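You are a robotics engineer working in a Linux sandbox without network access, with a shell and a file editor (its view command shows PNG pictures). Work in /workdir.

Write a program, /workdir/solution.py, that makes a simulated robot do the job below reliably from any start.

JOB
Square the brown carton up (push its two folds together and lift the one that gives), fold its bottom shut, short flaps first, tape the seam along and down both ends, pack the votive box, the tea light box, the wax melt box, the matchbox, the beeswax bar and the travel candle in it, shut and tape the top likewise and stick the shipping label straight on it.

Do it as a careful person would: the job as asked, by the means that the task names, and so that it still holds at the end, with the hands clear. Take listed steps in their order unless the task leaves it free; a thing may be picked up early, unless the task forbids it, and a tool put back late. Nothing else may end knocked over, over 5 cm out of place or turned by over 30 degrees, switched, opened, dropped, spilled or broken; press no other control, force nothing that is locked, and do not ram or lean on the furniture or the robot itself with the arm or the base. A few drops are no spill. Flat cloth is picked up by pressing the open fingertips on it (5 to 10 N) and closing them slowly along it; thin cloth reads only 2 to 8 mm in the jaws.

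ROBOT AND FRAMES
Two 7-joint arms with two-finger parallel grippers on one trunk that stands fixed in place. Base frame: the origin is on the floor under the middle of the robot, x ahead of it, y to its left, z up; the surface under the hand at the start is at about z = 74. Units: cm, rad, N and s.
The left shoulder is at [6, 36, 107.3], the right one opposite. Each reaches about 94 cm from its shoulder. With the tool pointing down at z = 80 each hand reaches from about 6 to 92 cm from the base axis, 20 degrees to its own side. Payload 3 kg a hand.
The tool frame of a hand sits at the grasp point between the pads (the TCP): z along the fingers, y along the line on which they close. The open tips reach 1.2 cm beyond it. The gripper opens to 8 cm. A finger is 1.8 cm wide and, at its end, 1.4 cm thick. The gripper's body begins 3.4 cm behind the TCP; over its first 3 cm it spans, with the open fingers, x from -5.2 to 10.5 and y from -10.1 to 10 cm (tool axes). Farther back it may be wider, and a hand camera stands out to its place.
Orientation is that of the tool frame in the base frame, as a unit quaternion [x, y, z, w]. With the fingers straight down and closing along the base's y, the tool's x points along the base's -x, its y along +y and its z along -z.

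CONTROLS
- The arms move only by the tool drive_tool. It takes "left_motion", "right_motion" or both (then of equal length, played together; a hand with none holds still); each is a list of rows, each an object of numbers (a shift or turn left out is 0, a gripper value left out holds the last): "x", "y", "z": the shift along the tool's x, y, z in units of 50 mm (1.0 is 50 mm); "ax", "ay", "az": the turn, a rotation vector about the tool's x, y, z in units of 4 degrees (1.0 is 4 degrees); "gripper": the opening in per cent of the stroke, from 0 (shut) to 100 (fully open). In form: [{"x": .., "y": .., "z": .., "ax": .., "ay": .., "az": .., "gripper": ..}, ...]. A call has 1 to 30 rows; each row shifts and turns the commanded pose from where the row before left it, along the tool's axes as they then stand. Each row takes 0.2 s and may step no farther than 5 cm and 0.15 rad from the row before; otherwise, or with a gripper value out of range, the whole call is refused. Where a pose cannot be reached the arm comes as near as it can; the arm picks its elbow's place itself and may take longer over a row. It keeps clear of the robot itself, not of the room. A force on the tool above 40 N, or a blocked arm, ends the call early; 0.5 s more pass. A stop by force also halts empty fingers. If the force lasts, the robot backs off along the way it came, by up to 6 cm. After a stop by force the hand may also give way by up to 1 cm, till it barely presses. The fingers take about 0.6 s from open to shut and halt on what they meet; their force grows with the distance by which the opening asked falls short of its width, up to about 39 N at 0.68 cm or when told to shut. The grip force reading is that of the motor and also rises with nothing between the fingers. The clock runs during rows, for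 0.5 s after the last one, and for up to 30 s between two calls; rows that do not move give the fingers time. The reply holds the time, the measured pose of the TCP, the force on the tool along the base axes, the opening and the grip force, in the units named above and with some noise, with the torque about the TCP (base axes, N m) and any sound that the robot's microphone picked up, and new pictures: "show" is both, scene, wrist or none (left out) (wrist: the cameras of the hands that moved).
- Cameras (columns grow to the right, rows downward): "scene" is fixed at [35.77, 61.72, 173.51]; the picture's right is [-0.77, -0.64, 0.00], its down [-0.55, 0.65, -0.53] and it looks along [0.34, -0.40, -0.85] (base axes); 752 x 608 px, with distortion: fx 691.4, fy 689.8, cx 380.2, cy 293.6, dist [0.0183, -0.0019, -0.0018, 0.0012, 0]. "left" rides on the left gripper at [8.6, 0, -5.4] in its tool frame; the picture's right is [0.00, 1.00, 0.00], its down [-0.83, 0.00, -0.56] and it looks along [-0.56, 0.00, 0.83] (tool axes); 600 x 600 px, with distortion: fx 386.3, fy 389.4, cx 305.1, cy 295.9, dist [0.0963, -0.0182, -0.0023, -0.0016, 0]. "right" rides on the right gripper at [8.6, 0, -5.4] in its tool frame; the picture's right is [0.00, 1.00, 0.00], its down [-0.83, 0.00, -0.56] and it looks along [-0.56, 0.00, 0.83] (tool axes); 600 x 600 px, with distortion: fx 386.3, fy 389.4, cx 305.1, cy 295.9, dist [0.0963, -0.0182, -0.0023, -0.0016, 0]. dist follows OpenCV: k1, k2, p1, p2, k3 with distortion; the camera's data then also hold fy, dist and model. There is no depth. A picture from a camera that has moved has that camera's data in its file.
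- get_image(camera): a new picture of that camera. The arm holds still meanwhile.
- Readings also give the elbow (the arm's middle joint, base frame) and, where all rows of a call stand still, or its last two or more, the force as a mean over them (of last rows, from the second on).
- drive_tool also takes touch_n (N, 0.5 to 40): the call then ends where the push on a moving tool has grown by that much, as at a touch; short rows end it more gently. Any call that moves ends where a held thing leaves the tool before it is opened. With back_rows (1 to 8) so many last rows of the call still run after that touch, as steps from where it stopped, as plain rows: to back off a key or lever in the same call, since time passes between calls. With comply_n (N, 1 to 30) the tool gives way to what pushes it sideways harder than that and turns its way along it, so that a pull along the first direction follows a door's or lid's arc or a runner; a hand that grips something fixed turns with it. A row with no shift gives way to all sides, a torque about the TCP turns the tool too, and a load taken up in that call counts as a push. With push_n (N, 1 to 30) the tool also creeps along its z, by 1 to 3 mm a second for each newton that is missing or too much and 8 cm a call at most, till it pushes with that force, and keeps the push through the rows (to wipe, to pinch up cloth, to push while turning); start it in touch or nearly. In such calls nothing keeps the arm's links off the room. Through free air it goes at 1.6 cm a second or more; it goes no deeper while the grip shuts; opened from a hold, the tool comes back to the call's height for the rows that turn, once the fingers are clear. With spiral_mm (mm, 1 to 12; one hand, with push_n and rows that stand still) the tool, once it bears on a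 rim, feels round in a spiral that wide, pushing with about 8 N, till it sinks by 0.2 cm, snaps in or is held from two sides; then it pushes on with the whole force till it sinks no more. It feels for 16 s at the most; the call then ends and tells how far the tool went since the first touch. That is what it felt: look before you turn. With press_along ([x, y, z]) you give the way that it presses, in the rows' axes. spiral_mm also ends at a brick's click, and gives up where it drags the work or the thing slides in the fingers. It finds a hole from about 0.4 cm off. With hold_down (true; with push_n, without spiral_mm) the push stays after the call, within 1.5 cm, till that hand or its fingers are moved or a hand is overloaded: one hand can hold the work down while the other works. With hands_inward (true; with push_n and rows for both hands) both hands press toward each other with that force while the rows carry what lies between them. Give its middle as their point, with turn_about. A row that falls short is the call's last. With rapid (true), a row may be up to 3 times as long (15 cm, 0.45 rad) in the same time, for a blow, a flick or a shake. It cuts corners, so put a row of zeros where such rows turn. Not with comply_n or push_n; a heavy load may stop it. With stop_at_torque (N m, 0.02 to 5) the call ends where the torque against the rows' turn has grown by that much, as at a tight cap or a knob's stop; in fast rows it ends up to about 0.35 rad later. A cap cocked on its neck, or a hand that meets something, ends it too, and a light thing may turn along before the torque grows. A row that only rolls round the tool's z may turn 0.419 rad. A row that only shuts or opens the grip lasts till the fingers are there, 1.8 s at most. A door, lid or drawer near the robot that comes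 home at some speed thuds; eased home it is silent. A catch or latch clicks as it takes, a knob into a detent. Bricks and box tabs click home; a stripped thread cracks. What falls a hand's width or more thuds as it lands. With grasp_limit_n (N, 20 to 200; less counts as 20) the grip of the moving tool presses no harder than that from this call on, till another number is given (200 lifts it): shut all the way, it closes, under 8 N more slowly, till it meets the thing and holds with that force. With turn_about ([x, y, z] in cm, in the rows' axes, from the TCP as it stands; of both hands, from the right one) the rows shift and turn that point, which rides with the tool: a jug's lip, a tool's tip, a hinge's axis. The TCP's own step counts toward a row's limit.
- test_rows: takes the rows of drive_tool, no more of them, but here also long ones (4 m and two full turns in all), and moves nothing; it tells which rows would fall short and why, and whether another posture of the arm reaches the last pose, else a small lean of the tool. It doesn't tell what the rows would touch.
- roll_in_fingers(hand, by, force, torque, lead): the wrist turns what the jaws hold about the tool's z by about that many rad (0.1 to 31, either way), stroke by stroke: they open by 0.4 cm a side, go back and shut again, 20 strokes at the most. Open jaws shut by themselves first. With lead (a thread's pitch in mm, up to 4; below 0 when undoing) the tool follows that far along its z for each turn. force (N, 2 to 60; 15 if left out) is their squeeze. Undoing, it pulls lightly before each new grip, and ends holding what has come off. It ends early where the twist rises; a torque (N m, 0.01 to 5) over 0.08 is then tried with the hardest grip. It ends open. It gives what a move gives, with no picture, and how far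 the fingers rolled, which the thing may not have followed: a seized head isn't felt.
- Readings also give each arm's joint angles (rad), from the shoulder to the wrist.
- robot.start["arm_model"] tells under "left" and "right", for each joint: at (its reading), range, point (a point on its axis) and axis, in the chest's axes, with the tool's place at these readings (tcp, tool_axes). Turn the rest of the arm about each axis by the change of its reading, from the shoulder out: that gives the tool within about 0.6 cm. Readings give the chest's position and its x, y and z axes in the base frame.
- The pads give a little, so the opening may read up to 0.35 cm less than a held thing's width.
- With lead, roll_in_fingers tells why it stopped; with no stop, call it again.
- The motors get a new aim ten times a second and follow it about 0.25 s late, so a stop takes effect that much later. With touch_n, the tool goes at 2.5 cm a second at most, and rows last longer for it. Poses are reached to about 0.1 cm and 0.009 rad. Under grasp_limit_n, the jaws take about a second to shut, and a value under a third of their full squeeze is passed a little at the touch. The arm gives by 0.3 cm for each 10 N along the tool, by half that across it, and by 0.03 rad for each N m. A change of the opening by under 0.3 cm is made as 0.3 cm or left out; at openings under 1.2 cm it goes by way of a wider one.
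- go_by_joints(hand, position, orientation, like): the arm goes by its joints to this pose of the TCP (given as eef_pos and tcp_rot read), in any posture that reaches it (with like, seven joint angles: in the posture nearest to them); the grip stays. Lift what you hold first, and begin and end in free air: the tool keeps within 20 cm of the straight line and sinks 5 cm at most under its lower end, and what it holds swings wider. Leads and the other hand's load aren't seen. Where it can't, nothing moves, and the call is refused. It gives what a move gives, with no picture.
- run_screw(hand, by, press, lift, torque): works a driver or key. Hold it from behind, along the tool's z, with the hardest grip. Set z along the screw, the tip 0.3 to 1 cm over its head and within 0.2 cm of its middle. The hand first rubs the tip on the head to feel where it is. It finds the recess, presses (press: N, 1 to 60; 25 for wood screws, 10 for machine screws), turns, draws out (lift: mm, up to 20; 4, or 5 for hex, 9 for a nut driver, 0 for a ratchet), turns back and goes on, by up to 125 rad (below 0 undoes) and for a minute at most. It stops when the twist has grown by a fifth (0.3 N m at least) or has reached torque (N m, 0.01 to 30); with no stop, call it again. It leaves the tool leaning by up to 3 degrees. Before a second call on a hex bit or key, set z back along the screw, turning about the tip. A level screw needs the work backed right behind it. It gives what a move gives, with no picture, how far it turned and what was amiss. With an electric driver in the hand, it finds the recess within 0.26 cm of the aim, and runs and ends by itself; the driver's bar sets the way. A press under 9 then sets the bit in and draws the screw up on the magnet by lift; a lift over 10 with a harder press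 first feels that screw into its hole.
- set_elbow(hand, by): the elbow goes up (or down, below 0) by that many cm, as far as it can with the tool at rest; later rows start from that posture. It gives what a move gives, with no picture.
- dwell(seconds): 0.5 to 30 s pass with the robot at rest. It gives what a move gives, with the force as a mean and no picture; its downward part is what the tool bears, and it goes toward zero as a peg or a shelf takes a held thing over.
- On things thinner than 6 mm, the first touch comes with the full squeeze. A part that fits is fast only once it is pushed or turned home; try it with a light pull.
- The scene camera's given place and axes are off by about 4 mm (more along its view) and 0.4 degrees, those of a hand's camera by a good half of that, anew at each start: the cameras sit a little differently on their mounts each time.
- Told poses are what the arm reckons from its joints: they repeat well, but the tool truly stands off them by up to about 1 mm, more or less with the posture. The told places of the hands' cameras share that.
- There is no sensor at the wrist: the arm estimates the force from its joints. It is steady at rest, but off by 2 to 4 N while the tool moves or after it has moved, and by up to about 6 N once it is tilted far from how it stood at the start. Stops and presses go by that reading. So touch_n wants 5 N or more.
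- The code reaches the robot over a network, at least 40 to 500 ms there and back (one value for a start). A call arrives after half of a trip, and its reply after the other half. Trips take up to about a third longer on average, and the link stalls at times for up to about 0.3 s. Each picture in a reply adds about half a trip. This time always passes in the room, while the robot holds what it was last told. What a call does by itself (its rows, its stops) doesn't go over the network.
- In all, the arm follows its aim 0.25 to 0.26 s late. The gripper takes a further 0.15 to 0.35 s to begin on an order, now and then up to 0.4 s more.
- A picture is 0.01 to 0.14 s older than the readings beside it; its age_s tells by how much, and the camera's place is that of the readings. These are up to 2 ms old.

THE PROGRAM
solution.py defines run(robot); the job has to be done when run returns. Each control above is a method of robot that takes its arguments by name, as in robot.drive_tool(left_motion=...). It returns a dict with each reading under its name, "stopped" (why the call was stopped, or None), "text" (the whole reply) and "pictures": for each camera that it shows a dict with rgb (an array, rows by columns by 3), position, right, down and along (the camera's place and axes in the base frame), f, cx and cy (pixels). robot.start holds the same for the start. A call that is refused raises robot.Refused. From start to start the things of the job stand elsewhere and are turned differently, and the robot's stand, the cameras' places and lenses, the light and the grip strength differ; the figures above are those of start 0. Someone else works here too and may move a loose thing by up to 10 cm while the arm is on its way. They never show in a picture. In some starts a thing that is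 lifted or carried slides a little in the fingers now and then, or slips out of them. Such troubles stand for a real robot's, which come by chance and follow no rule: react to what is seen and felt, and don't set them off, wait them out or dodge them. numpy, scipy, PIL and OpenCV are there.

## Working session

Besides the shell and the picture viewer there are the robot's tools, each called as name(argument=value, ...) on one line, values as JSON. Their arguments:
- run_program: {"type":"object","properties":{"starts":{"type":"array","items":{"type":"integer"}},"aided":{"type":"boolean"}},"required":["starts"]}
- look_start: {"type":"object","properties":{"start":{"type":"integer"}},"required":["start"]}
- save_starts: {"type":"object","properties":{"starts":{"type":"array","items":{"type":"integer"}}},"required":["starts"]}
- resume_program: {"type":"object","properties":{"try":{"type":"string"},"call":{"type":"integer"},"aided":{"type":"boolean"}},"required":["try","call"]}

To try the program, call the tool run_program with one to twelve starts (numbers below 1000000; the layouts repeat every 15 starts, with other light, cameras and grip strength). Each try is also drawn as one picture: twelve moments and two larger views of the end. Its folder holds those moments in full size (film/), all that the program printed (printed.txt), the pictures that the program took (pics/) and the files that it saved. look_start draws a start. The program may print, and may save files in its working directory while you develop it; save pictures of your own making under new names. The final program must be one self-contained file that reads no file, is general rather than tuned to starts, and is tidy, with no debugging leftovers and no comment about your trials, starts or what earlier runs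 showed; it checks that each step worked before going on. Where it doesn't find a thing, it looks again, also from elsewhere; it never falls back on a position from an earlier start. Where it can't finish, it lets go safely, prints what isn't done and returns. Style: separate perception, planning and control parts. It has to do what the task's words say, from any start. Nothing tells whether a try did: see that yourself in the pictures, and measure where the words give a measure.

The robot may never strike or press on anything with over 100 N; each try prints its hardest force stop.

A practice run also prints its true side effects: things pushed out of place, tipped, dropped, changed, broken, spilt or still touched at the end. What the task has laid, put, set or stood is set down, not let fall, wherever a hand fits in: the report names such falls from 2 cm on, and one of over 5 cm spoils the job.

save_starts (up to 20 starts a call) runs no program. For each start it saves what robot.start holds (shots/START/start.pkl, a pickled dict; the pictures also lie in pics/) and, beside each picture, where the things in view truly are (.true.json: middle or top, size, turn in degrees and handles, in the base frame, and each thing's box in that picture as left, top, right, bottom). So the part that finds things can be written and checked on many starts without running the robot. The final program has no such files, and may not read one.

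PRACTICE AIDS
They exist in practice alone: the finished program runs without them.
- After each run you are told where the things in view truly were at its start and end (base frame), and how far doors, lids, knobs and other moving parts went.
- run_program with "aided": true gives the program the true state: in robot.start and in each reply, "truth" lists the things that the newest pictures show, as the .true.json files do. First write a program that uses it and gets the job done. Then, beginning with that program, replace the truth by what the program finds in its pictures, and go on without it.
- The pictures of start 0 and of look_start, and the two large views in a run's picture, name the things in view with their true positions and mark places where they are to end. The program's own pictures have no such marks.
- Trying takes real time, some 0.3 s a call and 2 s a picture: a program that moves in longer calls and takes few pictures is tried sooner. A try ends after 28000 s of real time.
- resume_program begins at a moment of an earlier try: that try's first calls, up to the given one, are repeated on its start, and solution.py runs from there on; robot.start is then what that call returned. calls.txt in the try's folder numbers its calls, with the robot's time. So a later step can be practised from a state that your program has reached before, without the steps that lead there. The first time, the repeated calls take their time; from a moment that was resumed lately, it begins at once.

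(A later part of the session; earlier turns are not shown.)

```bash
cd /workdir/dev; cat c_plan.py
```

```text
from a_core import *  #D


# ======================================================================================================================
# Planning: reach, clearance, and the poses of the hands in each step
# ======================================================================================================================

PARK = {LEFT: Pose([44, 46, 110], DOWN, 8), RIGHT: Pose([44, -36, 110], DOWN, 8)}


def spare_reach(hand, pose):
    """How much farther the arm could stretch at this pose."""
    along = pose.R[:, 2]
    wrist = pose.p - 21.0 * along - SHOULDER[hand]
    return 71.2 - math.hypot(np.linalg.norm(np.cross(wrist, along)) - 8.8, wrist @ along)


def within_reach(hand, pose, spare):
    """The pose, drawn toward the shoulder if the arm would have less reach to spare."""
    return pose.shifted(max(0, spare - spare_reach(hand, pose)) * unit(SHOULDER[hand] - pose.p))


def forearm_end(hand, pose):
    along, wrist = pose.R[:, 2], pose.at(0, 0, -21)
    return wrist + 8.8 * unit(np.cross(along, np.cross(SHOULDER[hand] - wrist, along)))


def wrist_bend(hand, pose):
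    """About how far the fingers point up from the line of the forearm, which they can by 27."""
    line, along = forearm_end(hand, pose) - SHOULDER[hand], pose.R[:, 2]
    length = np.linalg.norm(line)
    forearm = math.acos(min((39.3 ** 2 + length ** 2 - 32.7 ** 2) / (2 * 39.3 * length), 1)) - math.asin(line[2] / length)
    return 12 + math.degrees(forearm - math.atan2(-along[2], along[:2] @ unit(line[:2])))


def lean(R):
    """Split a tool frame into the swing of its fingers from straight down (a rotation vector) and the camera's heading."""
    axis = np.cross(-Z, R[:, 2])
    swing = axis * math.atan2(np.linalg.norm(axis), -R[2, 2]) / max(np.linalg.norm(axis), 1e-9)
    return swing, bearing(Rotation.from_rotvec(-swing).apply(R[:, 0]))


def wrist_roll(hand, pose):
    """About how far the last joint stands from the middle of its range, which ends at 164 either way."""
    return wrap(lean(pose.R)[1] - bearing(pose.p - SHOULDER[hand]) - 135 * SIDE[hand])


def plain_posture(hand, pose):
    """Rough joint angles for the pose with the elbow up."""
    turn, roll = bearing(pose.p - SHOULDER[hand]), wrist_roll(hand, pose)
    return [-SIDE[hand] * turn, 0, 0, 126, 0, 57, SIDE[hand] * roll - 45]


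def swing_over(hand, start, goal):
    """Waypoints from one pose to another that turn the hand the way its last joint allows."""
    (swing0, camera0), (swing1, _) = lean(start.R), lean(goal.R)
    turn = (wrist_roll(hand, goal) + bearing(goal.p - SHOULDER[hand])
            - wrist_roll(hand, start) - bearing(start.p - SHOULDER[hand]))
    count = int(max(abs(turn), math.degrees(np.linalg.norm(swing1 - swing0))) / 22.4) + 1
    return [Pose(start.p + (goal.p - start.p) * share,
                 Rotation.from_rotvec(swing0 + (swing1 - swing0) * share).as_matrix() @ tool_axes(-Z, heading(camera0 + turn * share)),
                 goal.jaw) for share in np.arange(1, count + 1) / count]


def carrying_way(start, goal, load, level):
    """The left hand's way from over one pose to over another, high enough that it and its load stay above a level."""
    points = np.vstack([load, *(box(*corners) for corners in hand_boxes(8))])
    way = [pose.shifted((level - pose.carry(points)[:, 2].min()) * Z) for pose in (start, *swing_over(LEFT, start, goal))]
    return [pose.shifted(max(0, 1 - spare_reach(LEFT, pose)) * unit((SHOULDER[LEFT] - pose.p) * [1, 1, 0])) for pose in way[:-1]] + way[-1:]


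def eye_pose(eye, target):
    """The open hand with its camera at `eye` and the target a little off the picture's middle, clear of the fingers."""
    sight = unit(np.subtract(target, eye))
    ahead = heading(bearing(sight))
    return Pose.placing([8.6, 0, -5.4], eye, rot(np.cross(Z, ahead), 24) @ tool_axes(sight, -ahead), 8)


def beyond_far_wall(top):
    """The left hand with its camera out beyond the carton's far wall, looking back at it."""
    e1 = top.R[:, 0]
    return within_reach(LEFT, Pose(top.at(LONG / 2 + 8, 1, 13), tool_axes(sin(20) * e1 - cos(20) * Z, e1), 8), 2)


def gap(points, others):
    return float(cKDTree(points).query(others)[0].min(initial=99))


def hand_gap(pose, jaw, points):
    """The least distance from the hand's parts to any of the points."""
    boxes, local = hand_boxes(jaw), pose.local(points)
    local = local[np.linalg.norm(local, axis=1) < 20]
    beyond = np.maximum(boxes[:, :1] - local, local - boxes[:, 1:])
    return float((np.linalg.norm(np.maximum(beyond, 0), axis=2) + np.minimum(beyond.max(axis=2), 0)).min(initial=99))


def wrist_gap(hand, pose, points):
    """The least distance from the wrist and the forearm to any of the points."""
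    wrist, inner = pose.at(0, 0, -21), forearm_end(hand, pose)
    back = unit(SHOULDER[hand] - inner)
    return min(float(np.linalg.norm(points - centre, axis=1).min(initial=99)) - radius
               for centre, radius in ((pose.at(0, 0, -14), 5), (wrist, 6), (inner, 7.5), (inner + 10 * back, 6), (inner + 20 * back, 5)))


def fold_fingers(carton, lane):
    """Both shut hands outside the folds of the nearly flat carton, `lane` along the tube from its middle."""
    axis, across, low = carton.axis, carton.across, TABLE + TIP + 0.1
    left, right = carton.hinge + lane * axis + (LONG + 1.7) * across, carton.fold(carton.skew) + lane * axis - 1.7 * across
    return {LEFT: Pose([*left[:2], low], tool_axes(-Z, across), 0),
            RIGHT: Pose([*right[:2], max(low + 0.05, right[2] - 0.4)], tool_axes(-Z, -across), 0)}


def plan_lane(carton, obstacles):
    """Where along the folds the fingers have most room: (merit, room, lane)."""
    choices = []
    for lane in np.arange(-3, 3.1, 1.0):
        room = min(min(hand_gap(pose, 0, obstacles), spare_reach(hand, pose), 1.2) for hand, pose in fold_fingers(carton, lane).items())
        choices.append((room - abs(lane) / 15, room, lane))
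    return max(choices)


def plan_drag(carton, obstacles):
    """The shift of the flat carton that leaves room for the fingers at both folds."""
    tree, body, choices = cKDTree(obstacles), cloud(carton.parts()), []
    present = tree.query(body)[0].min()
    for by in (left * Y - back * X for back in range(0, 13, 2) for left in range(-4, 5)):
        if carton.hinge[0] + by[0] > 60 or not by[0]:
            free = min(tree.query(body + share * by, distance_upper_bound=2)[0].min() for share in (0.5, 1))
            choices.append((plan_lane(carton.shifted(by), obstacles)[0] + min(free - min(present, 1), 0) - np.linalg.norm(by) / 40, by))
    return max(choices, key=lambda choice: choice[0])[1]


def brace_pose(carton):
    """The left fingers against the left fold, the hand leaning away from the wall that rises there."""
    corner = carton.hinge + (LONG - 0.4 + 0.5 * ramp(carton.skew, 45, 85)) * carton.across + 0.7 * Z
    return Pose.placing([-0.9, 0, TIP], corner, rot(carton.axis, -28) @ tool_axes(-Z, carton.across), 0)


def hook_pose(carton, skew, sink=0.0):
    """The right hand over the raised fold: one fingertip on the back wall, the other outside the right wall."""
    across, tilt, half = carton.across, 20, 2.0
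    fingers, closing = sin(tilt) * across - cos(tilt) * Z, cos(tilt) * across + sin(tilt) * Z
    inner, outer, fold = TIP * fingers + half * closing, TIP * fingers - half * closing, carton.fold(skew)
    height = fold[2] + CARD - sink - inner[2]
    drop = fold[2] - (height + outer[2])
    by_tip = (drop * cos(skew) - CARD) / sin(skew)
    by_pad = (drop + CARD / 2) * sin(tilt) / cos(tilt) - CARD * sin(skew)
    return Pose(fold * [1, 1, 0] + (min(by_tip, by_pad) - outer @ across) * across + height * Z, tool_axes(fingers, -carton.axis), 2 * half)


def brace_room(carton, lane, obstacles):
    brace = brace_pose(carton).shifted(lane * carton.axis)
    return min(hand_gap(brace.shifted(out * carton.across), 0, obstacles) for out in (0, 2))


def plan_creasing_lane(carton, obstacles):
    """Where along the tube the one hand has room to brace it, and the other can reach over."""
    def merit(lane):
        reach = spare_reach(RIGHT, hook_pose(carton, 137).shifted(lane * carton.axis))
        return min(brace_room(carton, lane, obstacles), 0.8) + min(reach, 0.8) - abs(lane) / 10

    return max((-3, -2, -1, 0, 1, 2, 3), key=merit)


def plan_opening_shift(carton, lane, obstacles):
    """Where to slide the half-open carton, so that the right arm can take its fold all the way over."""
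    choices = []
    for back in range(0, 11):
        for right in range(2, 15):
            by = -back * X - right * carton.across
            moved = carton.shifted(by, 35)
            room = min(gap(cloud(moved.parts() + moved.shifted(0, 137).parts()), obstacles), brace_room(moved, lane, obstacles))
            reach = spare_reach(RIGHT, hook_pose(moved, 137))
            if moved.hinge[0] > 60 or not back:
                choices.append((3 * min(room, 1.5) + min(reach, 4) - abs(moved.middle[0] - 67) / 8 - abs(moved.hinge[1] + 5) / 10, by))
    return max(choices, key=lambda choice: choice[0])[1]


def gun_grasp(gun, grip=GUN_GRASP):
    return Pose(gun.at(*ROLLER), gun.R) * grip


def gun_frame(roller, travel, slope):
    """The gun with its roller at a point, the handle leading and `slope` degrees above level."""
    u, v = -cos(slope) * travel - sin(slope) * Z, -sin(slope) * travel + cos(slope) * Z
    return Pose(roller, np.column_stack([u, v, np.cross(u, v)]))


def held_gun(hand, grip):
    return [(hand * grip.inverse()).carry(part - ROLLER) for part in GUN_PARTS]


def carried_low(hand, grip, clearance):
    """The hand at the height where the gun in it clears the table by that much, and its body the feeder."""
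    gun, body = np.vstack(held_gun(hand, grip)), hand.carry(box(*hand_boxes(0)[0]))
    return hand.shifted(max(TABLE + clearance - gun[:, 2].min(), LABEL_LEVEL + min(clearance, 2) - body[:, 2].min()) * Z)


def gun_turn(flat, raised, grip, clearance):
    """Low waypoints over the gun's place that turn the hand from `flat` to the orientation `raised`, with no swing to the right."""
    def right_end(hand):
        return np.vstack(held_gun(hand, grip))[:, 1].min()

    way, drawn_in = [], (flat.p[0] - 73) * X
    for share in np.linspace(0, 1, 10):
        camera = unit(flat.R[:, 0] + share * (raised[:, 0] - flat.R[:, 0]))
        fingers = flat.R[:, 2] + min(1.5 * share, 1) * (raised[:, 2] - flat.R[:, 2])
        hand = Pose(flat.p - min(2 * share, 1) * drawn_in, tool_axes(fingers - camera * (camera @ fingers), camera))
        way.append(carried_low(hand.shifted(max(right_end(flat) - right_end(hand), 0) * Y), grip, clearance))
    return way


def beside(top, hand):
    """The hand moved sideways till the gun in it is clear of the carton's right wall."""
    return hand.shifted(min(-15 - top.local(hand.p)[1], 0) * top.R[:, 1])


def plan_slide(gun, place, obstacles):
    """The gun's poses on the best way over the table to its place, from a search over where its roll is and how it is turned."""
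    home, spacing = np.array([22, 14, 25]), np.array([1.5, 1.5, 8.0])
    goal = np.r_[place.at(*GUN_HUB)[:2], place.yaw]
    nodes = goal + (np.moveaxis(np.indices((34, 50, 51)), 0, -1) - home) * spacing
    spots, outline = nodes[:, :, 0, :2], np.unique(np.round((cloud(GUN_PARTS) - GUN_HUB)[:, :2] / 1.5), axis=0) * 1.5
    tree = cKDTree(np.unique(np.round(obstacles[obstacles[:, 2] < GUN_LEVEL + 3, :2]), axis=0))
    turns = [rot(Z, -yaw)[:2, :2] for yaw in nodes[0, 0, :, 2]]
    rubbing = [np.exp(-tree.query(spots[:, :, None] + outline @ turn, distance_upper_bound=5)[0] / 1.1).sum(axis=2) for turn in turns]
    hubs, handles = nodes[..., :2], nodes[..., :2] + np.array([-15.8, -2.6]) @ turns
    beyond = np.min([np.maximum(np.linalg.norm(held - SHOULDER[hand][:2], axis=3) - 80, room - tree.query(held)[0])
                     for hand in HANDS for held, room in ((hubs, 5), (handles, 8))], axis=0)
    cost = 6 * np.stack(rubbing, axis=2) + 10 * np.maximum(np.maximum(beyond, TABLE_EDGE + 6 - hubs[..., 0]), 0)
    moves = np.moveaxis(np.indices((3, 3, 3)), 0, -1) - 1
    lengths, remaining = np.linalg.norm(moves, axis=3), np.full(cost.shape, 1e9)
    remaining[tuple(home)] = 0
    for _ in range(100):
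        remaining = np.minimum(remaining, grey_erosion(remaining, structure=-lengths, mode="nearest") + cost)
    off = np.r_[gun.at(*GUN_HUB)[:2] - goal[:2], wrap(gun.yaw - place.yaw)]
    node, poses = np.clip(home + np.round(off / spacing).astype(int), 0, np.subtract(cost.shape, 1)), [gun]
    while remaining[tuple(node)] > 0 and len(poses) < 100:
        around = np.clip(node + moves.reshape(-1, 3), 0, np.subtract(cost.shape, 1))
        node = around[np.argmin(remaining[tuple(around.T)] + 0.99 * lengths.ravel())]
        x, y, yaw = nodes[tuple(node)]
        poses.append(Pose.placing(GUN_HUB, [x, y, GUN_LEVEL + GUN_HUB[2]], rot(Z, yaw)))
    return poses


def gun_holds():
    """The hand's holds on the lying gun, in the gun's frame and plainest first: pressed on its roll, or else pinching its handle."""
    for tilt, off, jaw in ((0, 0, 6), (10, 0, 6), (11, 3.6, 3.5), (23, 3.6, 3.5), (35, 3.6, 3.5)):
        for side, turn in itertools.product((1, -1), range(0, 360, 15)):
            tip = GUN_HUB + side * off * heading(turn) + 0.9 * sin(tilt) * Z
            yield Pose.placing([0, 0, TIP], tip, rot(Z, turn) @ rot(Y, side * tilt) @ DOWN, jaw), False
    for roll, pitch, along, turn in itertools.product((0, 11, -11, 22, -22), (0, -15, 15, -30, 30), (-13, -10, -7), (0, 180)):
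        pinch = Pose([along, -1.7, 0.3], rot(X, roll) @ rot(Y, pitch) @ rot(Z, turn) @ DOWN, 5)
        if hand_gap(pinch, pinch.jaw, cloud(GUN_PARTS[1:])) > 0.3:
            yield pinch, True


def sliding_way(hand, gun, place, obstacles):
    """The hand's way with the gun as far toward its place as it gets, or else to the hand's own side; and whether it pinches."""
    aside = itertools.takewhile(lambda pose: gap(obstacles, pose.carry(cloud(GUN_PARTS))) > 0.5,
                                (gun.shifted(k * (SIDE[hand] * Y - 0.3 * X)) for k in range(1, 7)))
    for route in (plan_slide(gun, place, obstacles), [gun, *aside]):
        ways = [(list(itertools.takewhile(lambda pose: judge_grip(pose, obstacles, hand) > 0, (pose * hold for pose in route))), pinched)
                for hold, pinched in gun_holds()]
        way, pinched = max(ways, key=lambda choice: (len(choice[0]) - 1) * (0.7 if choice[1] else 1))
        if len(way) > 1:
            return way, pinched
    return [], False


def plan_station(gun, obstacles):
    """Where the carton is to stand: within reach of both arms, clear of the goods and of the hand that takes the gun."""
    def merit(spot):
        walls, flared = (cloud(StandingCarton(True, *spot, 0, 90, 0, flap, 0, flap).parts()) for flap in (0, -100))
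        reach = spare_reach(RIGHT, gun_frame([spot[0] + LONG / 2 + 4, spot[1], TABLE + 5], -X, 87) * GUN_GRASP)
        return (min(gap(walls, obstacles), hand_gap(gun_grasp(gun), 6, walls), 4) + min(gap(flared, obstacles), 5) / 3
                + min(reach, 1.5) - abs(spot[0] - 63) / 4 - abs(spot[1] - 9) / 8)

    return Pose.level(*max(((x, y) for x in (61, 62, 63) for y in range(4, 15)), key=merit), TABLE, 0)


def on_flap(crease, inward, R, angle, reach):
    """The pose whose shut fingertips touch the outer face of a flap, `reach` from its crease."""
    along, normal = cos(angle) * Z + sin(angle) * inward, sin(angle) * Z - cos(angle) * inward
    bulge = np.abs(normal @ R[:, :2]) @ [0.9, 1.4]
    return Pose.placing([0, 0, TIP], crease + reach * along + (CARD + bulge) * normal, R, 0)


# The goods go into two stacks in the lane that the short flaps leave free, in this order. For each: its place across
# the carton, its height over the floor, the lean of the hand, and how far off the good's middle the hand grips.
SLOTS = {TEA: (-0.8, 0.0, 25, 2.0), VOTIVE: (3.7, 0.0, 28, 0.0), CANDLE: (-4.4, 3.4, -5, 0.0),
         WAX: (3.1, 4.2, 18, 0.0), MATCHES: (-4.0, 7.1, 0, 0.0), BEESWAX: (3.3, 7.0, 10, 0.0)}


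def slot_pose(carton, name):
    return carton.floor * Pose.level(0, *SLOTS[name][:2], 90)


def grip_on(name, tilt, offset=0.0, turn=0.0, roll=0.0):
    """The hand in the frame of a good, opened a little wider: leaning back from its camera by `tilt`, sideways by `roll`."""
    length, width, height = SIZE[name]
    skew = 0 if name == CANDLE else wrap(turn, 90)
    jaw = ((width if abs(wrap(turn, 180)) < 45 else length) + 1.8 * abs(sin(skew))) / cos(skew) + 2.0 + 2 * abs(sin(roll))
    level = max(height - (0.3 if name == TEA and offset > 0 else 0.7), TIP * cos(tilt) + 0.9 * abs(sin(tilt)) + (jaw / 2 + 1.4) * abs(sin(roll)) + 0.25)
    return Pose([*(offset * heading(turn - skew))[:2], level], rot(Z, turn) @ rot(X, roll) @ rot(Y, -tilt) @ tool_axes(-Z, X), jaw)


def judge_grip(pose, obstacles, hand=LEFT):
    """Above zero where the hand can take this grip; the larger, the more room it has."""
    reach = min(spare_reach(hand, pose) - 0.6, spare_reach(hand, pose.backed(5)))
    limits = min(max(reach, reach / 2), (156 - abs(wrist_roll(hand, pose))) / 20, 9.2 - pose.jaw, 1.0)
    if limits < -0.6:
        return limits
    lowest = pose.carry(np.vstack([box(*corners) for corners in hand_boxes(0)[:3]]))[:, 2].min()
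    return min(limits, (28 - wrist_bend(hand, pose)) / 5, lowest - TABLE - 0.3, wrist_gap(hand, pose, obstacles) - 1,
               *(hand_gap(pose.backed(back), min(pose.jaw, 8), obstacles) - 0.3 for back in (0, 2.5, 5, 8)))


def packing_grip(name, good, obstacles):
    """The grip that takes the good just as it is to be set in the carton, with its merit."""
    grips = [grip_on(name, *SLOTS[name][2:], turn) for turn in range(0, 360, {CANDLE: 15, VOTIVE: 90}.get(name, 180))]
    merit, _, best = max((judge_grip(good * grip, obstacles), -abs(wrist_roll(LEFT, good * grip) + 30), k) for k, grip in enumerate(grips))
    return merit, grips[best]


def fetching_grip(name, good, obstacles):
    """The plainest grip that takes the good at all, with its merit."""
    choices, best = [], (-999, -9, None)
    for turn in range(0, 360, 15 if name == CANDLE else 90):
        end = -0.8 if name == CANDLE else 1.1 - SIZE[name][0 if turn % 180 == 0 else 1] / 2
        for skew in [0] if name == CANDLE else [0, -12, 12, -24, 24]:
            shapes = [(tilt, offset, roll, 0) for tilt in (0, -10, -20, -27, 10, 20, 30, 40, 50) for offset in (0, end / 2, end) for roll in (0, -6, 6, -12, 12)]
            shapes += [(tilt, end - beyond, 0, beyond) for tilt in (40, 45, 50) for beyond in (0.4, 0.8, 1.2, 1.6)]
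            choices += [(abs(tilt) / 60 + abs(skew) / 20 + abs(offset) / 5 + abs(roll) / 16 + 2 * beyond ** 2, tilt, offset, turn + skew, roll)
                        for tilt, offset, roll, beyond in shapes]
    for cost, *shape in sorted(choices):
        if 1 - cost < best[0]:
            break
        grip = grip_on(name, *shape)
        merit = judge_grip(good * grip, obstacles)
        best = max(best, (min(merit, 0.3) * 8 - 2.4 + merit - cost, merit, grip), key=lambda choice: choice[0])
    return best[1:]


def goods_cloud(goods, but=None):
    return cloud([pose.carry(good_shape(name)) for name, pose in goods.items() if name != but])


def packed_after(name, goods):
    return {other: pose for other, pose in goods.items() if list(SLOTS).index(other) > list(SLOTS).index(name)}


def awkward_goods(goods, fixed):
    """Those that cannot be taken for packing when their turn comes."""
    return [name for name in SLOTS if name in goods
            and packing_grip(name, goods[name], np.vstack([fixed, goods_cloud(packed_after(name, goods))]))[0] < 0.3]


def hidden_goods(goods, fixed):
    """Those that cannot even be fetched when their turn comes."""
    return [name for name in awkward_goods(goods, fixed)
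            if fetching_grip(name, goods[name], np.vstack([fixed, goods_cloud(packed_after(name, goods))]))[0] < 0.6]


def plan_staging(name, goods, grip, fixed, table_end):
    """A free place on the table where a good can be set down from this grip and be taken up again for packing."""
    obstacles = np.vstack([fixed, goods_cloud(goods, name)])
    left_by_then = np.vstack([fixed, goods_cloud(packed_after(name, goods))])
    tree, roll = cKDTree(obstacles[:, :2]), wrist_roll(LEFT, goods[name] * grip)
    clearance = {(x, y): tree.query((x, y))[0] for x in np.arange(58, 82, 1.5) for y in np.arange(min(table_end - 6, 68), 26, -1.5)}
    spots = sorted((spot for spot in clearance if clearance[spot] > SIZE[name][1] / 2 + 1.2),
                   key=lambda spot: abs(spot[0] - 66) / 12 + abs(spot[1] - 48) / 20 - min(clearance[spot], 8))
    allowed = set(awkward_goods(goods, fixed)) - {name}

    def free_places(room, count):
        for spot in spots[:count]:
            places = [Pose.level(*spot, TABLE, goods[name].yaw + turn) for turn in range(0, 360, 20)]
            for place in sorted(places, key=lambda place: abs(wrist_roll(LEFT, place * grip) - roll)):
                if tree.query(goods_cloud({name: place})[:, :2])[0].min() > 1.2 and judge_grip(place * grip, obstacles) > min(room, 9.1 - grip.jaw):
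                    yield place

    for room, count, hindered in ((0.6, 40, allowed), (0.1, 150, allowed), (0.1, 300, set(goods))):
        for place in free_places(room, count):
            if packing_grip(name, place, left_by_then)[0] > room + 0.3 and set(awkward_goods({**goods, name: place}, fixed)) <= hindered:
                return place
    return next(free_places(0.3, 300), None) if name in hidden_goods(goods, fixed) else None


def plan_fetch(awkward, goods, present, reserved, table_end):
    """Which good to move, by which grip and where to: an awkward one, or else a neighbour that is in its way."""
    def grip_for(name, without=None):
        return fetching_grip(name, goods[name], np.vstack([present, goods_cloud({n: goods[n] for n in goods if n != without}, name)]))

    choices = [(name, *grip_for(name)) for name in awkward]
    name, merit, _ = max(choices, key=lambda choice: choice[1])
    if merit < 0.3:
        neighbours = [n for n in goods if n not in awkward and np.linalg.norm(goods[n].p - goods[name].p) < 15]
        choices += [(n, *grip_for(n)) for n in neighbours if grip_for(name, n)[0] > merit + 0.2]
    for name, merit, grip in sorted(choices, key=lambda choice: -choice[1]):
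        place = merit > -0.5 and plan_staging(name, goods, grip, np.vstack([present, reserved]), table_end)
        if place:
            return name, grip, place
    return None


# The right hand points nearly level for the label, which it can only with the forearm rolled over: elbow out, or in.
LABEL_POSTURES = [-60, 60, 55, 120, -135, 30, 0], [68, 62, -62, 120, 135, 35, -170]
LABEL_PLACE = Pose.level(0, -3.5, 0, 0)


def label_axes(forward, pitch):
    return tool_axes(cos(pitch) * forward - sin(pitch) * Z, np.cross(forward, Z))


def label_pinch(label):
    """The hand on the label's free end, which it bends up as it shuts."""
    R = label_axes(label.R[:, 0], 40)
    return Pose(label.at(2.85 - LABEL_LENGTH / 2, 0, 0.3) - 1.85 * R[:, 2], R, 4.8)


def laying_pose(place, slope):
    """The hand that holds the label's near end up at a slope, while its far end touches its place."""
    e1, length = place.R[:, 0], 10.35 - 0.6 * ramp(slope, 35, 14) ** 2
    return Pose(place.at(LABEL_LENGTH / 2 + 0.3, 0, 0) + length * (sin(slope) * Z - cos(slope) * e1), label_axes(e1, 50 + 8 * ramp(slope, 35, 18)))
```

```bash
cd /workdir/dev; cat dbg2.py; cat build.py; cat lg; ls /workdir; ls /workdir/runs | tail -20
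```

```text
import os, pickle, sys, traceback
from c_plan import *  #D
DBG = dict(calls=0, shots=[], truth={}, resume=None, until=None, line=[], n=0, abort=False)
def say(s, end='; '):
    with open('log.txt', 'a') as f: f.write(s + end)
def count(control):
    DBG['calls'] += 1
    if DBG['calls'] > 1200: raise SystemExit
def where(): return '<'.join(f'{t.name}' for t in reversed(traceback.extract_stack()[-7:-2]) if t.name not in ('follow','drive','move','shift','press','travel','swing','persist','run','<module>'))
def note(arms, why):
    if 'changed by as much' not in str(why): say(f"!{DBG['calls']} {where()}: {str(why)[:130]}")
def rep(a, tag=''):
    say(tag + ' ' + ' '.join((f"{h[0].upper()}{a.pose(h).p.round(1).tolist()}" if not tag else '') + f"F{a.force(h).round().astype(int).tolist()}w{a.jaw(h):.1f}" for h in HANDS).replace(', ', ','))
def tlog(t, tag):
    a = t.arms; r = t.roller()
    if r[0] > 12.8 and not a.sounds or tag is None: return
    say(f"{r[0]:.1f},{r[2]:.1f}T{a.torque(RIGHT)@t.e2:.1f}F{a.force(RIGHT)[2]:.0f}" + (f"w{a.jaw(RIGHT):.1f}" if abs(a.jaw(RIGHT)-2.2) > 0.1 else '') + ''.join(s[0] for s in a.sounds), end=' ')
def keep(reply, hand, view):
    T = reply.get('truth') or []
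    T = {t['name']: t for t in (T['things'] if isinstance(T, dict) else T)}
    DBG['shots'] = DBG['shots'][-1:] + [T]; DBG['n'] = DBG['calls']
    pickle.dump((dict(reply), hand, view.white), open(f"v{DBG['calls']:03d}{hand[0]}.pkl", 'wb'))
def cmp_flat(name, pose, q):
    t = DBG['shots'][-1].get(name); n = name.split()[-1 if name[0] in 'rs' else 0][:3]
    if pose is None: return say(f"{n}@{DBG['n']} unseen")
    if not t: return say(f"{n} q{q:.2f}") if 0 < q < 0.7 else None
    e = (pose.p - t['centre'])[:2]; a = 0 if name == CANDLE else wrap(pose.yaw - t['yaw'], 90)
    if np.abs(e).max() > 0.45 or abs(a) > 3: say(f"{n} e{e[0]:.1f},{e[1]:.1f},{a:.0f}" + (f" q{q:.2f}" if q else ''))
def cmp_carton(c, q, views):
    T = {}
    for s in DBG['shots'][-len(views):]: T.update(s)
    o = f"C@{DBG['n']} q{q:.2f} " + ','.join(f'{v:.1f}' if i < 2 else f'{v:.0f}' for i, v in enumerate(c.values))
    try:
        t = T['brown carton']; w = [s['now'] for n, s in T.items() if n.endswith(('left wall', 'right wall'))]
        th = w[0] if w else 180 - T['brown carton back wall']['now']
        if isinstance(c, LyingCarton):
            e = c.hinge + 11 * c.across - t['centre']; o += f" e{e[0]:.1f},{e[1]:.1f},{wrap(c.values[2]-t['yaw']-90):.0f},{c.skew-th:.0f}"
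        else:
            e1 = heading(wrap(t['yaw'], 180)); f = np.array(t['centre']); e2 = np.cross(Z, e1)
            n = np.sign((c.rim.p - f) @ e2); e = c.rim.p - (f + n * e2 * (0.2 + 8 * sin(th)) + heading(t['yaw']) * 8 * cos(th))
            o += f" e{e[0]:.1f},{e[1]:.1f},{wrap(c.values[2]-t['yaw'],180):.0f} th{th:.0f} " 
        if np.abs(e[:2]).max() < 0.45 and q > 0.7: o = f"C{DBG['n']} " + (f"{c.values[0]:.0f},{c.values[1]:.0f},{c.values[2]:.0f} s{th:.0f}")
    except Exception: pass
    say(o)
def failed(job):
    e = sys.exc_info()[1]; say(f"\nFAILED@{DBG['calls']} {str(e)[:70]} " + ' '.join([f'{t.name}:{t.lineno}' for t in traceback.extract_tb(e.__traceback__)][1:-1])); rep(job.arms)
    if DBG['abort']: raise SystemExit
def see_packed(job, name):
    t = DBG['shots'][-1].get(name)
    if t and (abs(job.carton.floor.local(t['centre'])[0]) > 0.9 or t['tilt'] > 3 or abs(job.carton.floor.local(t['centre'])[1] - (-3.5 if name == TEA else SLOTS[name][0])) > 0.5): say(f"in {job.carton.floor.local(t['centre']).round(1).tolist()} y{wrap(t['yaw']-job.carton.floor.yaw-90,90):.0f} t{t['tilt']}".replace(', ', ','))
def stage(job, what):
    say(f"\n[{DBG['calls']}] {what.split()[0]}:", end=' ')
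    pickle.dump({k: plain(v) for k, v in job.__dict__.items() if k not in ('arms', 'put_back', 'carton_views')}, open(f"state{DBG['calls']}.pkl", 'wb'))
    DBG.setdefault('stages', []).append(what); pickle.dump(what, open(f"what{DBG['calls']}.pkl", 'wb'))
    return DBG['until'] is not None and DBG['until'] in what
def plain(v):
    if isinstance(v, dict): return {k: plain(x) for k, x in v.items()}
    if isinstance(v, Pose): return ('Pose', v.p, v.R)
    if isinstance(v, LyingCarton): return ('LyingCarton', *v.values)
    if isinstance(v, StandingCarton): return ('StandingCarton', v.upright, *v.values)
    return v
def unplain(v):
    if isinstance(v, dict): return {k: unplain(x) for k, x in v.items()}
    return globals()[v[0]](*v[1:]) if isinstance(v, tuple) else v
def restore(job, steps):
    if not DBG['resume']: return steps
    folder, n = DBG['resume']; DBG['calls'] = n
    job.__dict__.update(unplain(pickle.load(open(f'/workdir/runs/{folder}/state{n}.pkl', 'rb'))))
    what = pickle.load(open(f'/workdir/runs/{folder}/what{n}.pkl', 'rb'))
    return steps[[s[0] for s in steps].index(what):]
"""build.py [final] [key=value ...] -> /workdir/solution.py"""
import sys,re,os
os.chdir('/workdir/dev'); final='final' in sys.argv; out=[]
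for f in ['a_core','b_see','c_plan']+([] if final else ['dbg2'])+['d_control','e_job']:
    L=[l for l in open(f+'.py').read().split('\n') if not (l.endswith('#D') and (final or l.startswith('from ')))]
    out.append('\n'.join(L).strip('\n'))
s='\n\n\n'.join(out)+'\n'
if not final: s+=''.join(f"DBG[{a.split('=')[0]!r}] = {a.split('=',1)[1]}\n" for a in sys.argv[1:])
open('/workdir/solution.py','w').write(s); compile(s,'solution','exec'); print(len(s.split('\n')),'lines')
#!/bin/bash
# lg RUN : compact logs
cd /workdir/runs; for d in $1*; do echo "== $d"; sed -E 's/ [0-9.-]+,[0-9.-]+T[0-9.-]+F[0-9-]+[rs]*//g; s/C[0-9]+ [0-9,-]+ s(8[6-9]|2); //g; s/\|touch; \|top; \|near; \|cut; /TAPED /; s/ \(the readings[^;]*;[^;]*//; s/; the commanded[^;]*//; s/the force on the tool passed its limit at/F/g; s/(tea|vot|tra|wax|mat|bee|gun)-?0\.[0-5]; //g; s/ label F[^;]*;//' $d/log.txt | tr '\n' ' ' | cut -c1-1800; echo; done
bak
dev
pics
runs
shots
solution.py
start0
099_start6
099_start7
099_start8
099_start9
100_start89
100_start90
100_start91
100_start92
100_start93
100_start94
101_start80
102_start91
103_start0
103_start1
103_start2
103_start3
103_start5
103_start7
104_start0
105_start0
```

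```bash
cd /workdir/dev; grep -n "def find_goods" -A48 b_see.py; cat ../runs/103_start0/log.txt | head -20 | cut -c1-900; echo; cat ../runs/103_start1/log.txt | head -20 | cut -c1-700; sed -n 15,34p ../runs/103_start0/calls.txt | cut -c1-250
```

```text
294:def find_goods(view, names, covers, known, aside=()):
295-    """The goods that stand on the table in this view; those `aside` may be cut off, so only a clear fit counts for them.
296-
297-    Two of the goods share a colour, so each patch goes to the better fit.
298-    """
299-    places = [(quality, name, pose) for name in names for pose, quality in fit_good(view, name, covers, known.get(name))
300-              if quality > (0.75 if name in aside else 0.62)]
301-    found = {}
302-    for _, name, pose in sorted(places, key=lambda place: -place[0]):
303-        if name not in found and all(np.linalg.norm(pose.p - other.p) > 2.8 for other in found.values()):
304-            found[name] = pose
305-    return found
306-
307-
308-def fit_gun(view, guess=None, covers=()):
309-    """The gun as it lies on its side, and the quality of the fit, which is low unless its handle shows."""
310-    guesses = [] if guess is None else [[*guess.p[:2], guess.yaw]]
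311-    reds = [view.middle(view.fill([outline]), GUN_LEVEL + 2) for outline in blobs(view.colour("red") & view.over_table(GUN_LEVEL), 300)[:4]]
312-    for hub, handle in ((a, b) for a in reds for b in reds if 7 < np.linalg.norm(a - b) < 16):
313-        yaw = bearing(hub - handle) - 11
314-        guesses.append([*(hub - rot(Z, yaw) @ GUN_ROLL.mean(axis=0))[:2], yaw])
315-
316-    def model(values):
317-        return [Pose.level(*values[:2], GUN_LEVEL, values[2]).carry(part) for part in (GUN_HANDLE, GUN_ROLL)]
318-
319-    cover = grown(view.draw(covers), 3)
320-    sighting = Sighting(view, grown(grown(view.colour("red") | view.colour("tape") & ~cover, 2), -2), cover)
321-    best = None, 0.0
322-    for start in guesses:
323-        values, share = fit(model, start, [5, 5, 20], [sighting])
324-        handle = view.draw(model(values)[:1])
325-        shown = (handle & view.colour("red")).sum() / (handle.sum() + 1)
326-        best = max(best, (Pose.level(*values[:2], GUN_LEVEL, values[2]), share * min(shown / 0.4, 1)), key=lambda result: result[1])
327-        if best[1] > 0.75:
328-            break
329-    return best
330-
331-
332-def held_handle(view, hand):
333-    """The mask of the handle in the fingers, and whether its end shows: too glossy for colour, that is the first sharp edge."""
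334-    mask = grown(grown(view.colour("handle"), -2), 2)
335-    (left, top), (right, _) = view.project(hand.carry(np.array([[0, -1, 0], [0, 1, 0]])))[0].astype(int)
336-    margin = (right - left) // 4
337-    colours = np.log(view.rgb[top:-40, left + margin:right - margin].mean(axis=1) + 0.02)
338-    steps = np.abs(colours[4:] - colours[:-4]).max(axis=1)
339-    if steps.max() < 0.4:
340-        return mask, False
341-    first = np.argmax(steps > 0.55 * steps.max())
342-    end = top + 2 + first + np.argmax(steps[first:first + 8])
end 68.0; C12 70,5,23 s2; C16 70,4,23 s2; !26 raise_fold: stopped in row 7 (left hand): the force on the tool passed its limit at 40 N (the readings are from after the stop); the commanded; 
FAILED@26 stopped in row 7 (left hand): the force on the tool passed its limit a open_up:2170 open_folds:1370 raise_fold:1353 press:1271 move:1263;  L[60.6,26.8,75.3]F[-2,4,2]w0.0 R[75.9,-8.9,80.6]F[2,-3,0]w0.0; C@37 q0.14 72.4,-5.9,83,92 e24.9,-21.1,160,35; C@41 q0.18 74.1,-6.1,69,71; C@45 q0.14 63.5,9.4,-8,94; 
FAILED@45 the carton is not where or as it should be open_up:2157;  L[63.6,26.1,108.4]F[1,-1,0]w8.0 R[63.7,-11.6,108.4]F[1,1,1]w8.0; C@49 q0.30 41.4,-12.1,46,86; C@53 q0.22 70.9,-2.9,96,87; C@57 q0.13 63.8,9.8,-9,89; 
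FAILED@57 the carton is not where or as it should be square:2176 persist:1995 open_up:2157;  L[63.6,26.0,108.4]F[0,0,0]w8.0 R[63.6,-11.6,108.4]F[1,2,-1]w8.0; C@61 q0.14 64.8,-8.9,58,71; C@65 q0.15 63.3,-8.3,44,69; C@69 q0.15 64.7,10.0,2,86; 
FAILED@69 the carton is not where or as it should be open_up:2157;  L[63.6,26.0,108.4]F[0,-1,0]w8.0 R[63.7,-11.6,108.4]F[0,0,1]w8.0; C@73 q0.14 65.1,-9.0,60,74; C@77 q0.17 69.9,-2.5,98,86; C@81 q0.29 37.0,-15.3,15,72; 
FAILED@81 the carton is not where or as it should be open_up:2157;  L[63.6,26.1,108.4]F[1,0,1]w8.0 R[63.6,-11.6,108.4]F[0,2,-1]w8.0; C@85 q0.20 74.8,-13.6,42,93; C@89 q0.20 73.1,-5.4,68,71; C@93 q0.22 40.4,6.8,24,17; 
FAILED@93 the carton is not where or as it should be square:2176 persist:1995 open_up:2157;  L[63.6,26.1,108.4]F[0,1,1]w8.0 R[63.6,-11.6,108.4]F[0,1,0]w8.0; C@97 q0.14 72.4,-6.0,84,92; C@101 q0.17 62.7,-8.7,49,69; C@105 q0.43 40.7,6.1,16,59; 
FAILED@105 the carton is not where or as it should be open_up:2157;  L[63.6,26.1,108.4]F[1,0,0]w8.0 R[63.6,-11.6,108.4]F[0,0,1]w8.0; C@109 q0.34 34.3,11.6,33,42; C@113 q0.16 63.2,-8.4,46,69; C@117 q0.16 63.9,10.0,-7,91; 
FAILED@117 the carton is not where or as it should be open_up:2157;  L[63.5,26.1,108.5]F[0,0,0]w8.0 R[63.6,-11.6,108.5]F[-1,1,0]w8.0; C@121 q0.15 63.4,-8.4,70,67; C@125 q0.21 76.6,-7.4,66,85; C@129 q0.57 53.1,4.8,91,80; C@133 q0.83 41.4,19.8,95,35; C@137 q0.17 59.5,-6.4,90,79; C@141 q0.43 49.2,-5.4,72,111; 
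FAILED@141 the carton is not where or as it should be stand:2188;  L[41.2,22.9,109.3]F[0,0,0]w8.0 R[41.2,-13.7,109.3]F[1,1,0]w8.0; C@145 q0.26 47.8,7.0,73,122; C@149 q0.70 49.4,2.9,103,94; C@153 q0.65 52.1,12.7,75,107; 
FAILED@153 the carton is not where or as it should be stand:2188;  L[41.2,22.9,109.3]F[0,-1,0]w8.0 R[41.2,-13.6,109.4]F[1,1,0]w8.0; C@157 q0.26 40.6,-5.5,51,91; C@161 q0.29 37.0,3.6,76,120; C@165 q0.37 38.8,-8.8,85,87; F the carton is not where or as it should be; 

end 67.5; C11 73,7,0 s2; C15 73,7,0 s2; drag [-12.   0.]; C24 62,7,1 s2; !29 open_folds<open_up: stopped in row 6 (left hand): the force on the tool passed its limit at 42 N (the readings are from after the stop); the commanded; 
FAILED@29 stopped in row 6 (left hand): the force on the tool passed its limit a open_up:2170 open_folds:1363;  L[61.4,31.1,77.1]F[2,2,1]w0.1 R[62.0,-11.1,75.5]F[-1,1,2]w0.0; C40 62,7,1 s2; !45 open_folds<open_up: stopped in row 5 (left hand): the force on the tool passed its limit at 42 N (the readings are from after the stop); the commanded; 
FAILED@45 stopped in row 5 (left hand): the force on the tool passed its limit a open_up:2170 open_folds:1363;  L[61.4,31.0,77.0]F[-1,1,8]w0.0 R[62.1,-11.0,75.4]F[1,-2,2]w0.0; C56 62,7,1 s2; !62 open_folds<open_up: stopped in row 5 (left hand): the force on the tool passed its limit at 40 N (the readings are from after the stop); the commanded; 
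FAILED@62 stopped in row 5 (left hand): the force on the tool passed its limit a square:2176 persist:1995 open_up:2170 open_folds:1363;  L[61.4,31.0,77.1]F[-1,2,4]w0.7 R[62.0,-11.0,75.5]F[0,-1,3]w0.0; C73 62,7,1 s2; !80 open_folds<open_up: stopped in row 6 (left hand): the force on the tool passed its limit at 42 N (the readings are from after the stop); the commanded; 
FAILED@80 stopped in row 6 (left hand): the force on the tool passed its limit a open_up:2170 open_folds:1363;  L[61.4,31.0,77.1]F[0,-1,1]w0.0 R[62.1,-11.1,75.6]F[-1,-1,1]w0.0; C91 62,7,1 s2; !96 open_folds<open_up: stopped in row 6 (left hand): the force on the tool passed its limit at 41 N (the readings are from after the stop); the commanded; 
FAILED@96 stopped in row 6 (left hand): the force on the tool passed its limit a open_up:2170 open_folds:1363;  L[61.5,31.0,77.0]F[0,0,5]w1.0 R[62.1,-11.0,75.6]F[0,-1,2]w0.0; C107 62,7,1 s2; !112 open_folds<open_up: stopped in row 5 (left hand): the force on the tool passed its limit at 45 N (the readings are from after the stop); the commanded; 
FAILED@112 stopped in row 5 (left hand): the force on the tool passed its limit a square:2176 persist:1995 open_up:2170 open_folds:1363;  L[61.5,31.1,77.1]F[-1,1,6]w0.2 R[62.1,-11.2,75.5]F[0,0,1]w0.0; C123 62,7,1 s2; !128 open_folds<open_up: stopped in row 5 (left hand): the force on the tool passed its limit at 42 N (the readings are from after the stop); the commanded; 
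FAILED@128 stopped in row 5 (left hand): the force on the tool passed its limit a open_up:2170 open_folds:1363;  L[61.4,31.0,77.1]F[-1,0,5]w0.0 R[62.0,-11.0,75.6]F[1,-1,2]w0.0; C139 62,7,1 s2; !145 open_folds<open_up: stopped in row 6 (left hand): the force on the tool passed its limit at 42 N (the readings are from after the stop); the commanded; 
FAILED@145 stopped in row 6 (left hand): the force on the tool passed its limit a open_up:2170 open_folds:1363;  L[61.4,31.0,77.1]F[-2,0,6]w0.0 R[62.0,-11.0,75.4]F[0,-2,1]w0.0; C156 62,7,1 s2; !162 open_folds<open_up: stopped in row 2 (left hand): the force on the tool passed its limit at 41 N (the readings are from after the stop); the commanded; F stopped in row 2 (left hand): the force on the tool passed i; 
15 21.4 s go_by_joints
16 21.6 s get_image
17 27.2 s drive_tool
18 28.1 s drive_tool
19 28.3 s get_image
20 28.6 s get_image
21 30.1 s drive_tool
22 32.0 s drive_tool
23 33.5 s drive_tool
24 36.5 s drive_tool
25 40.0 s drive_tool
26 42.2 s drive_tool
27 43.3 s drive_tool
28 44.8 s drive_tool
29 46.0 s drive_tool
30 47.5 s drive_tool
31 49.8 s drive_tool
32 51.2 s go_by_joints
33 52.6 s drive_tool
34 52.8 s get_image
```

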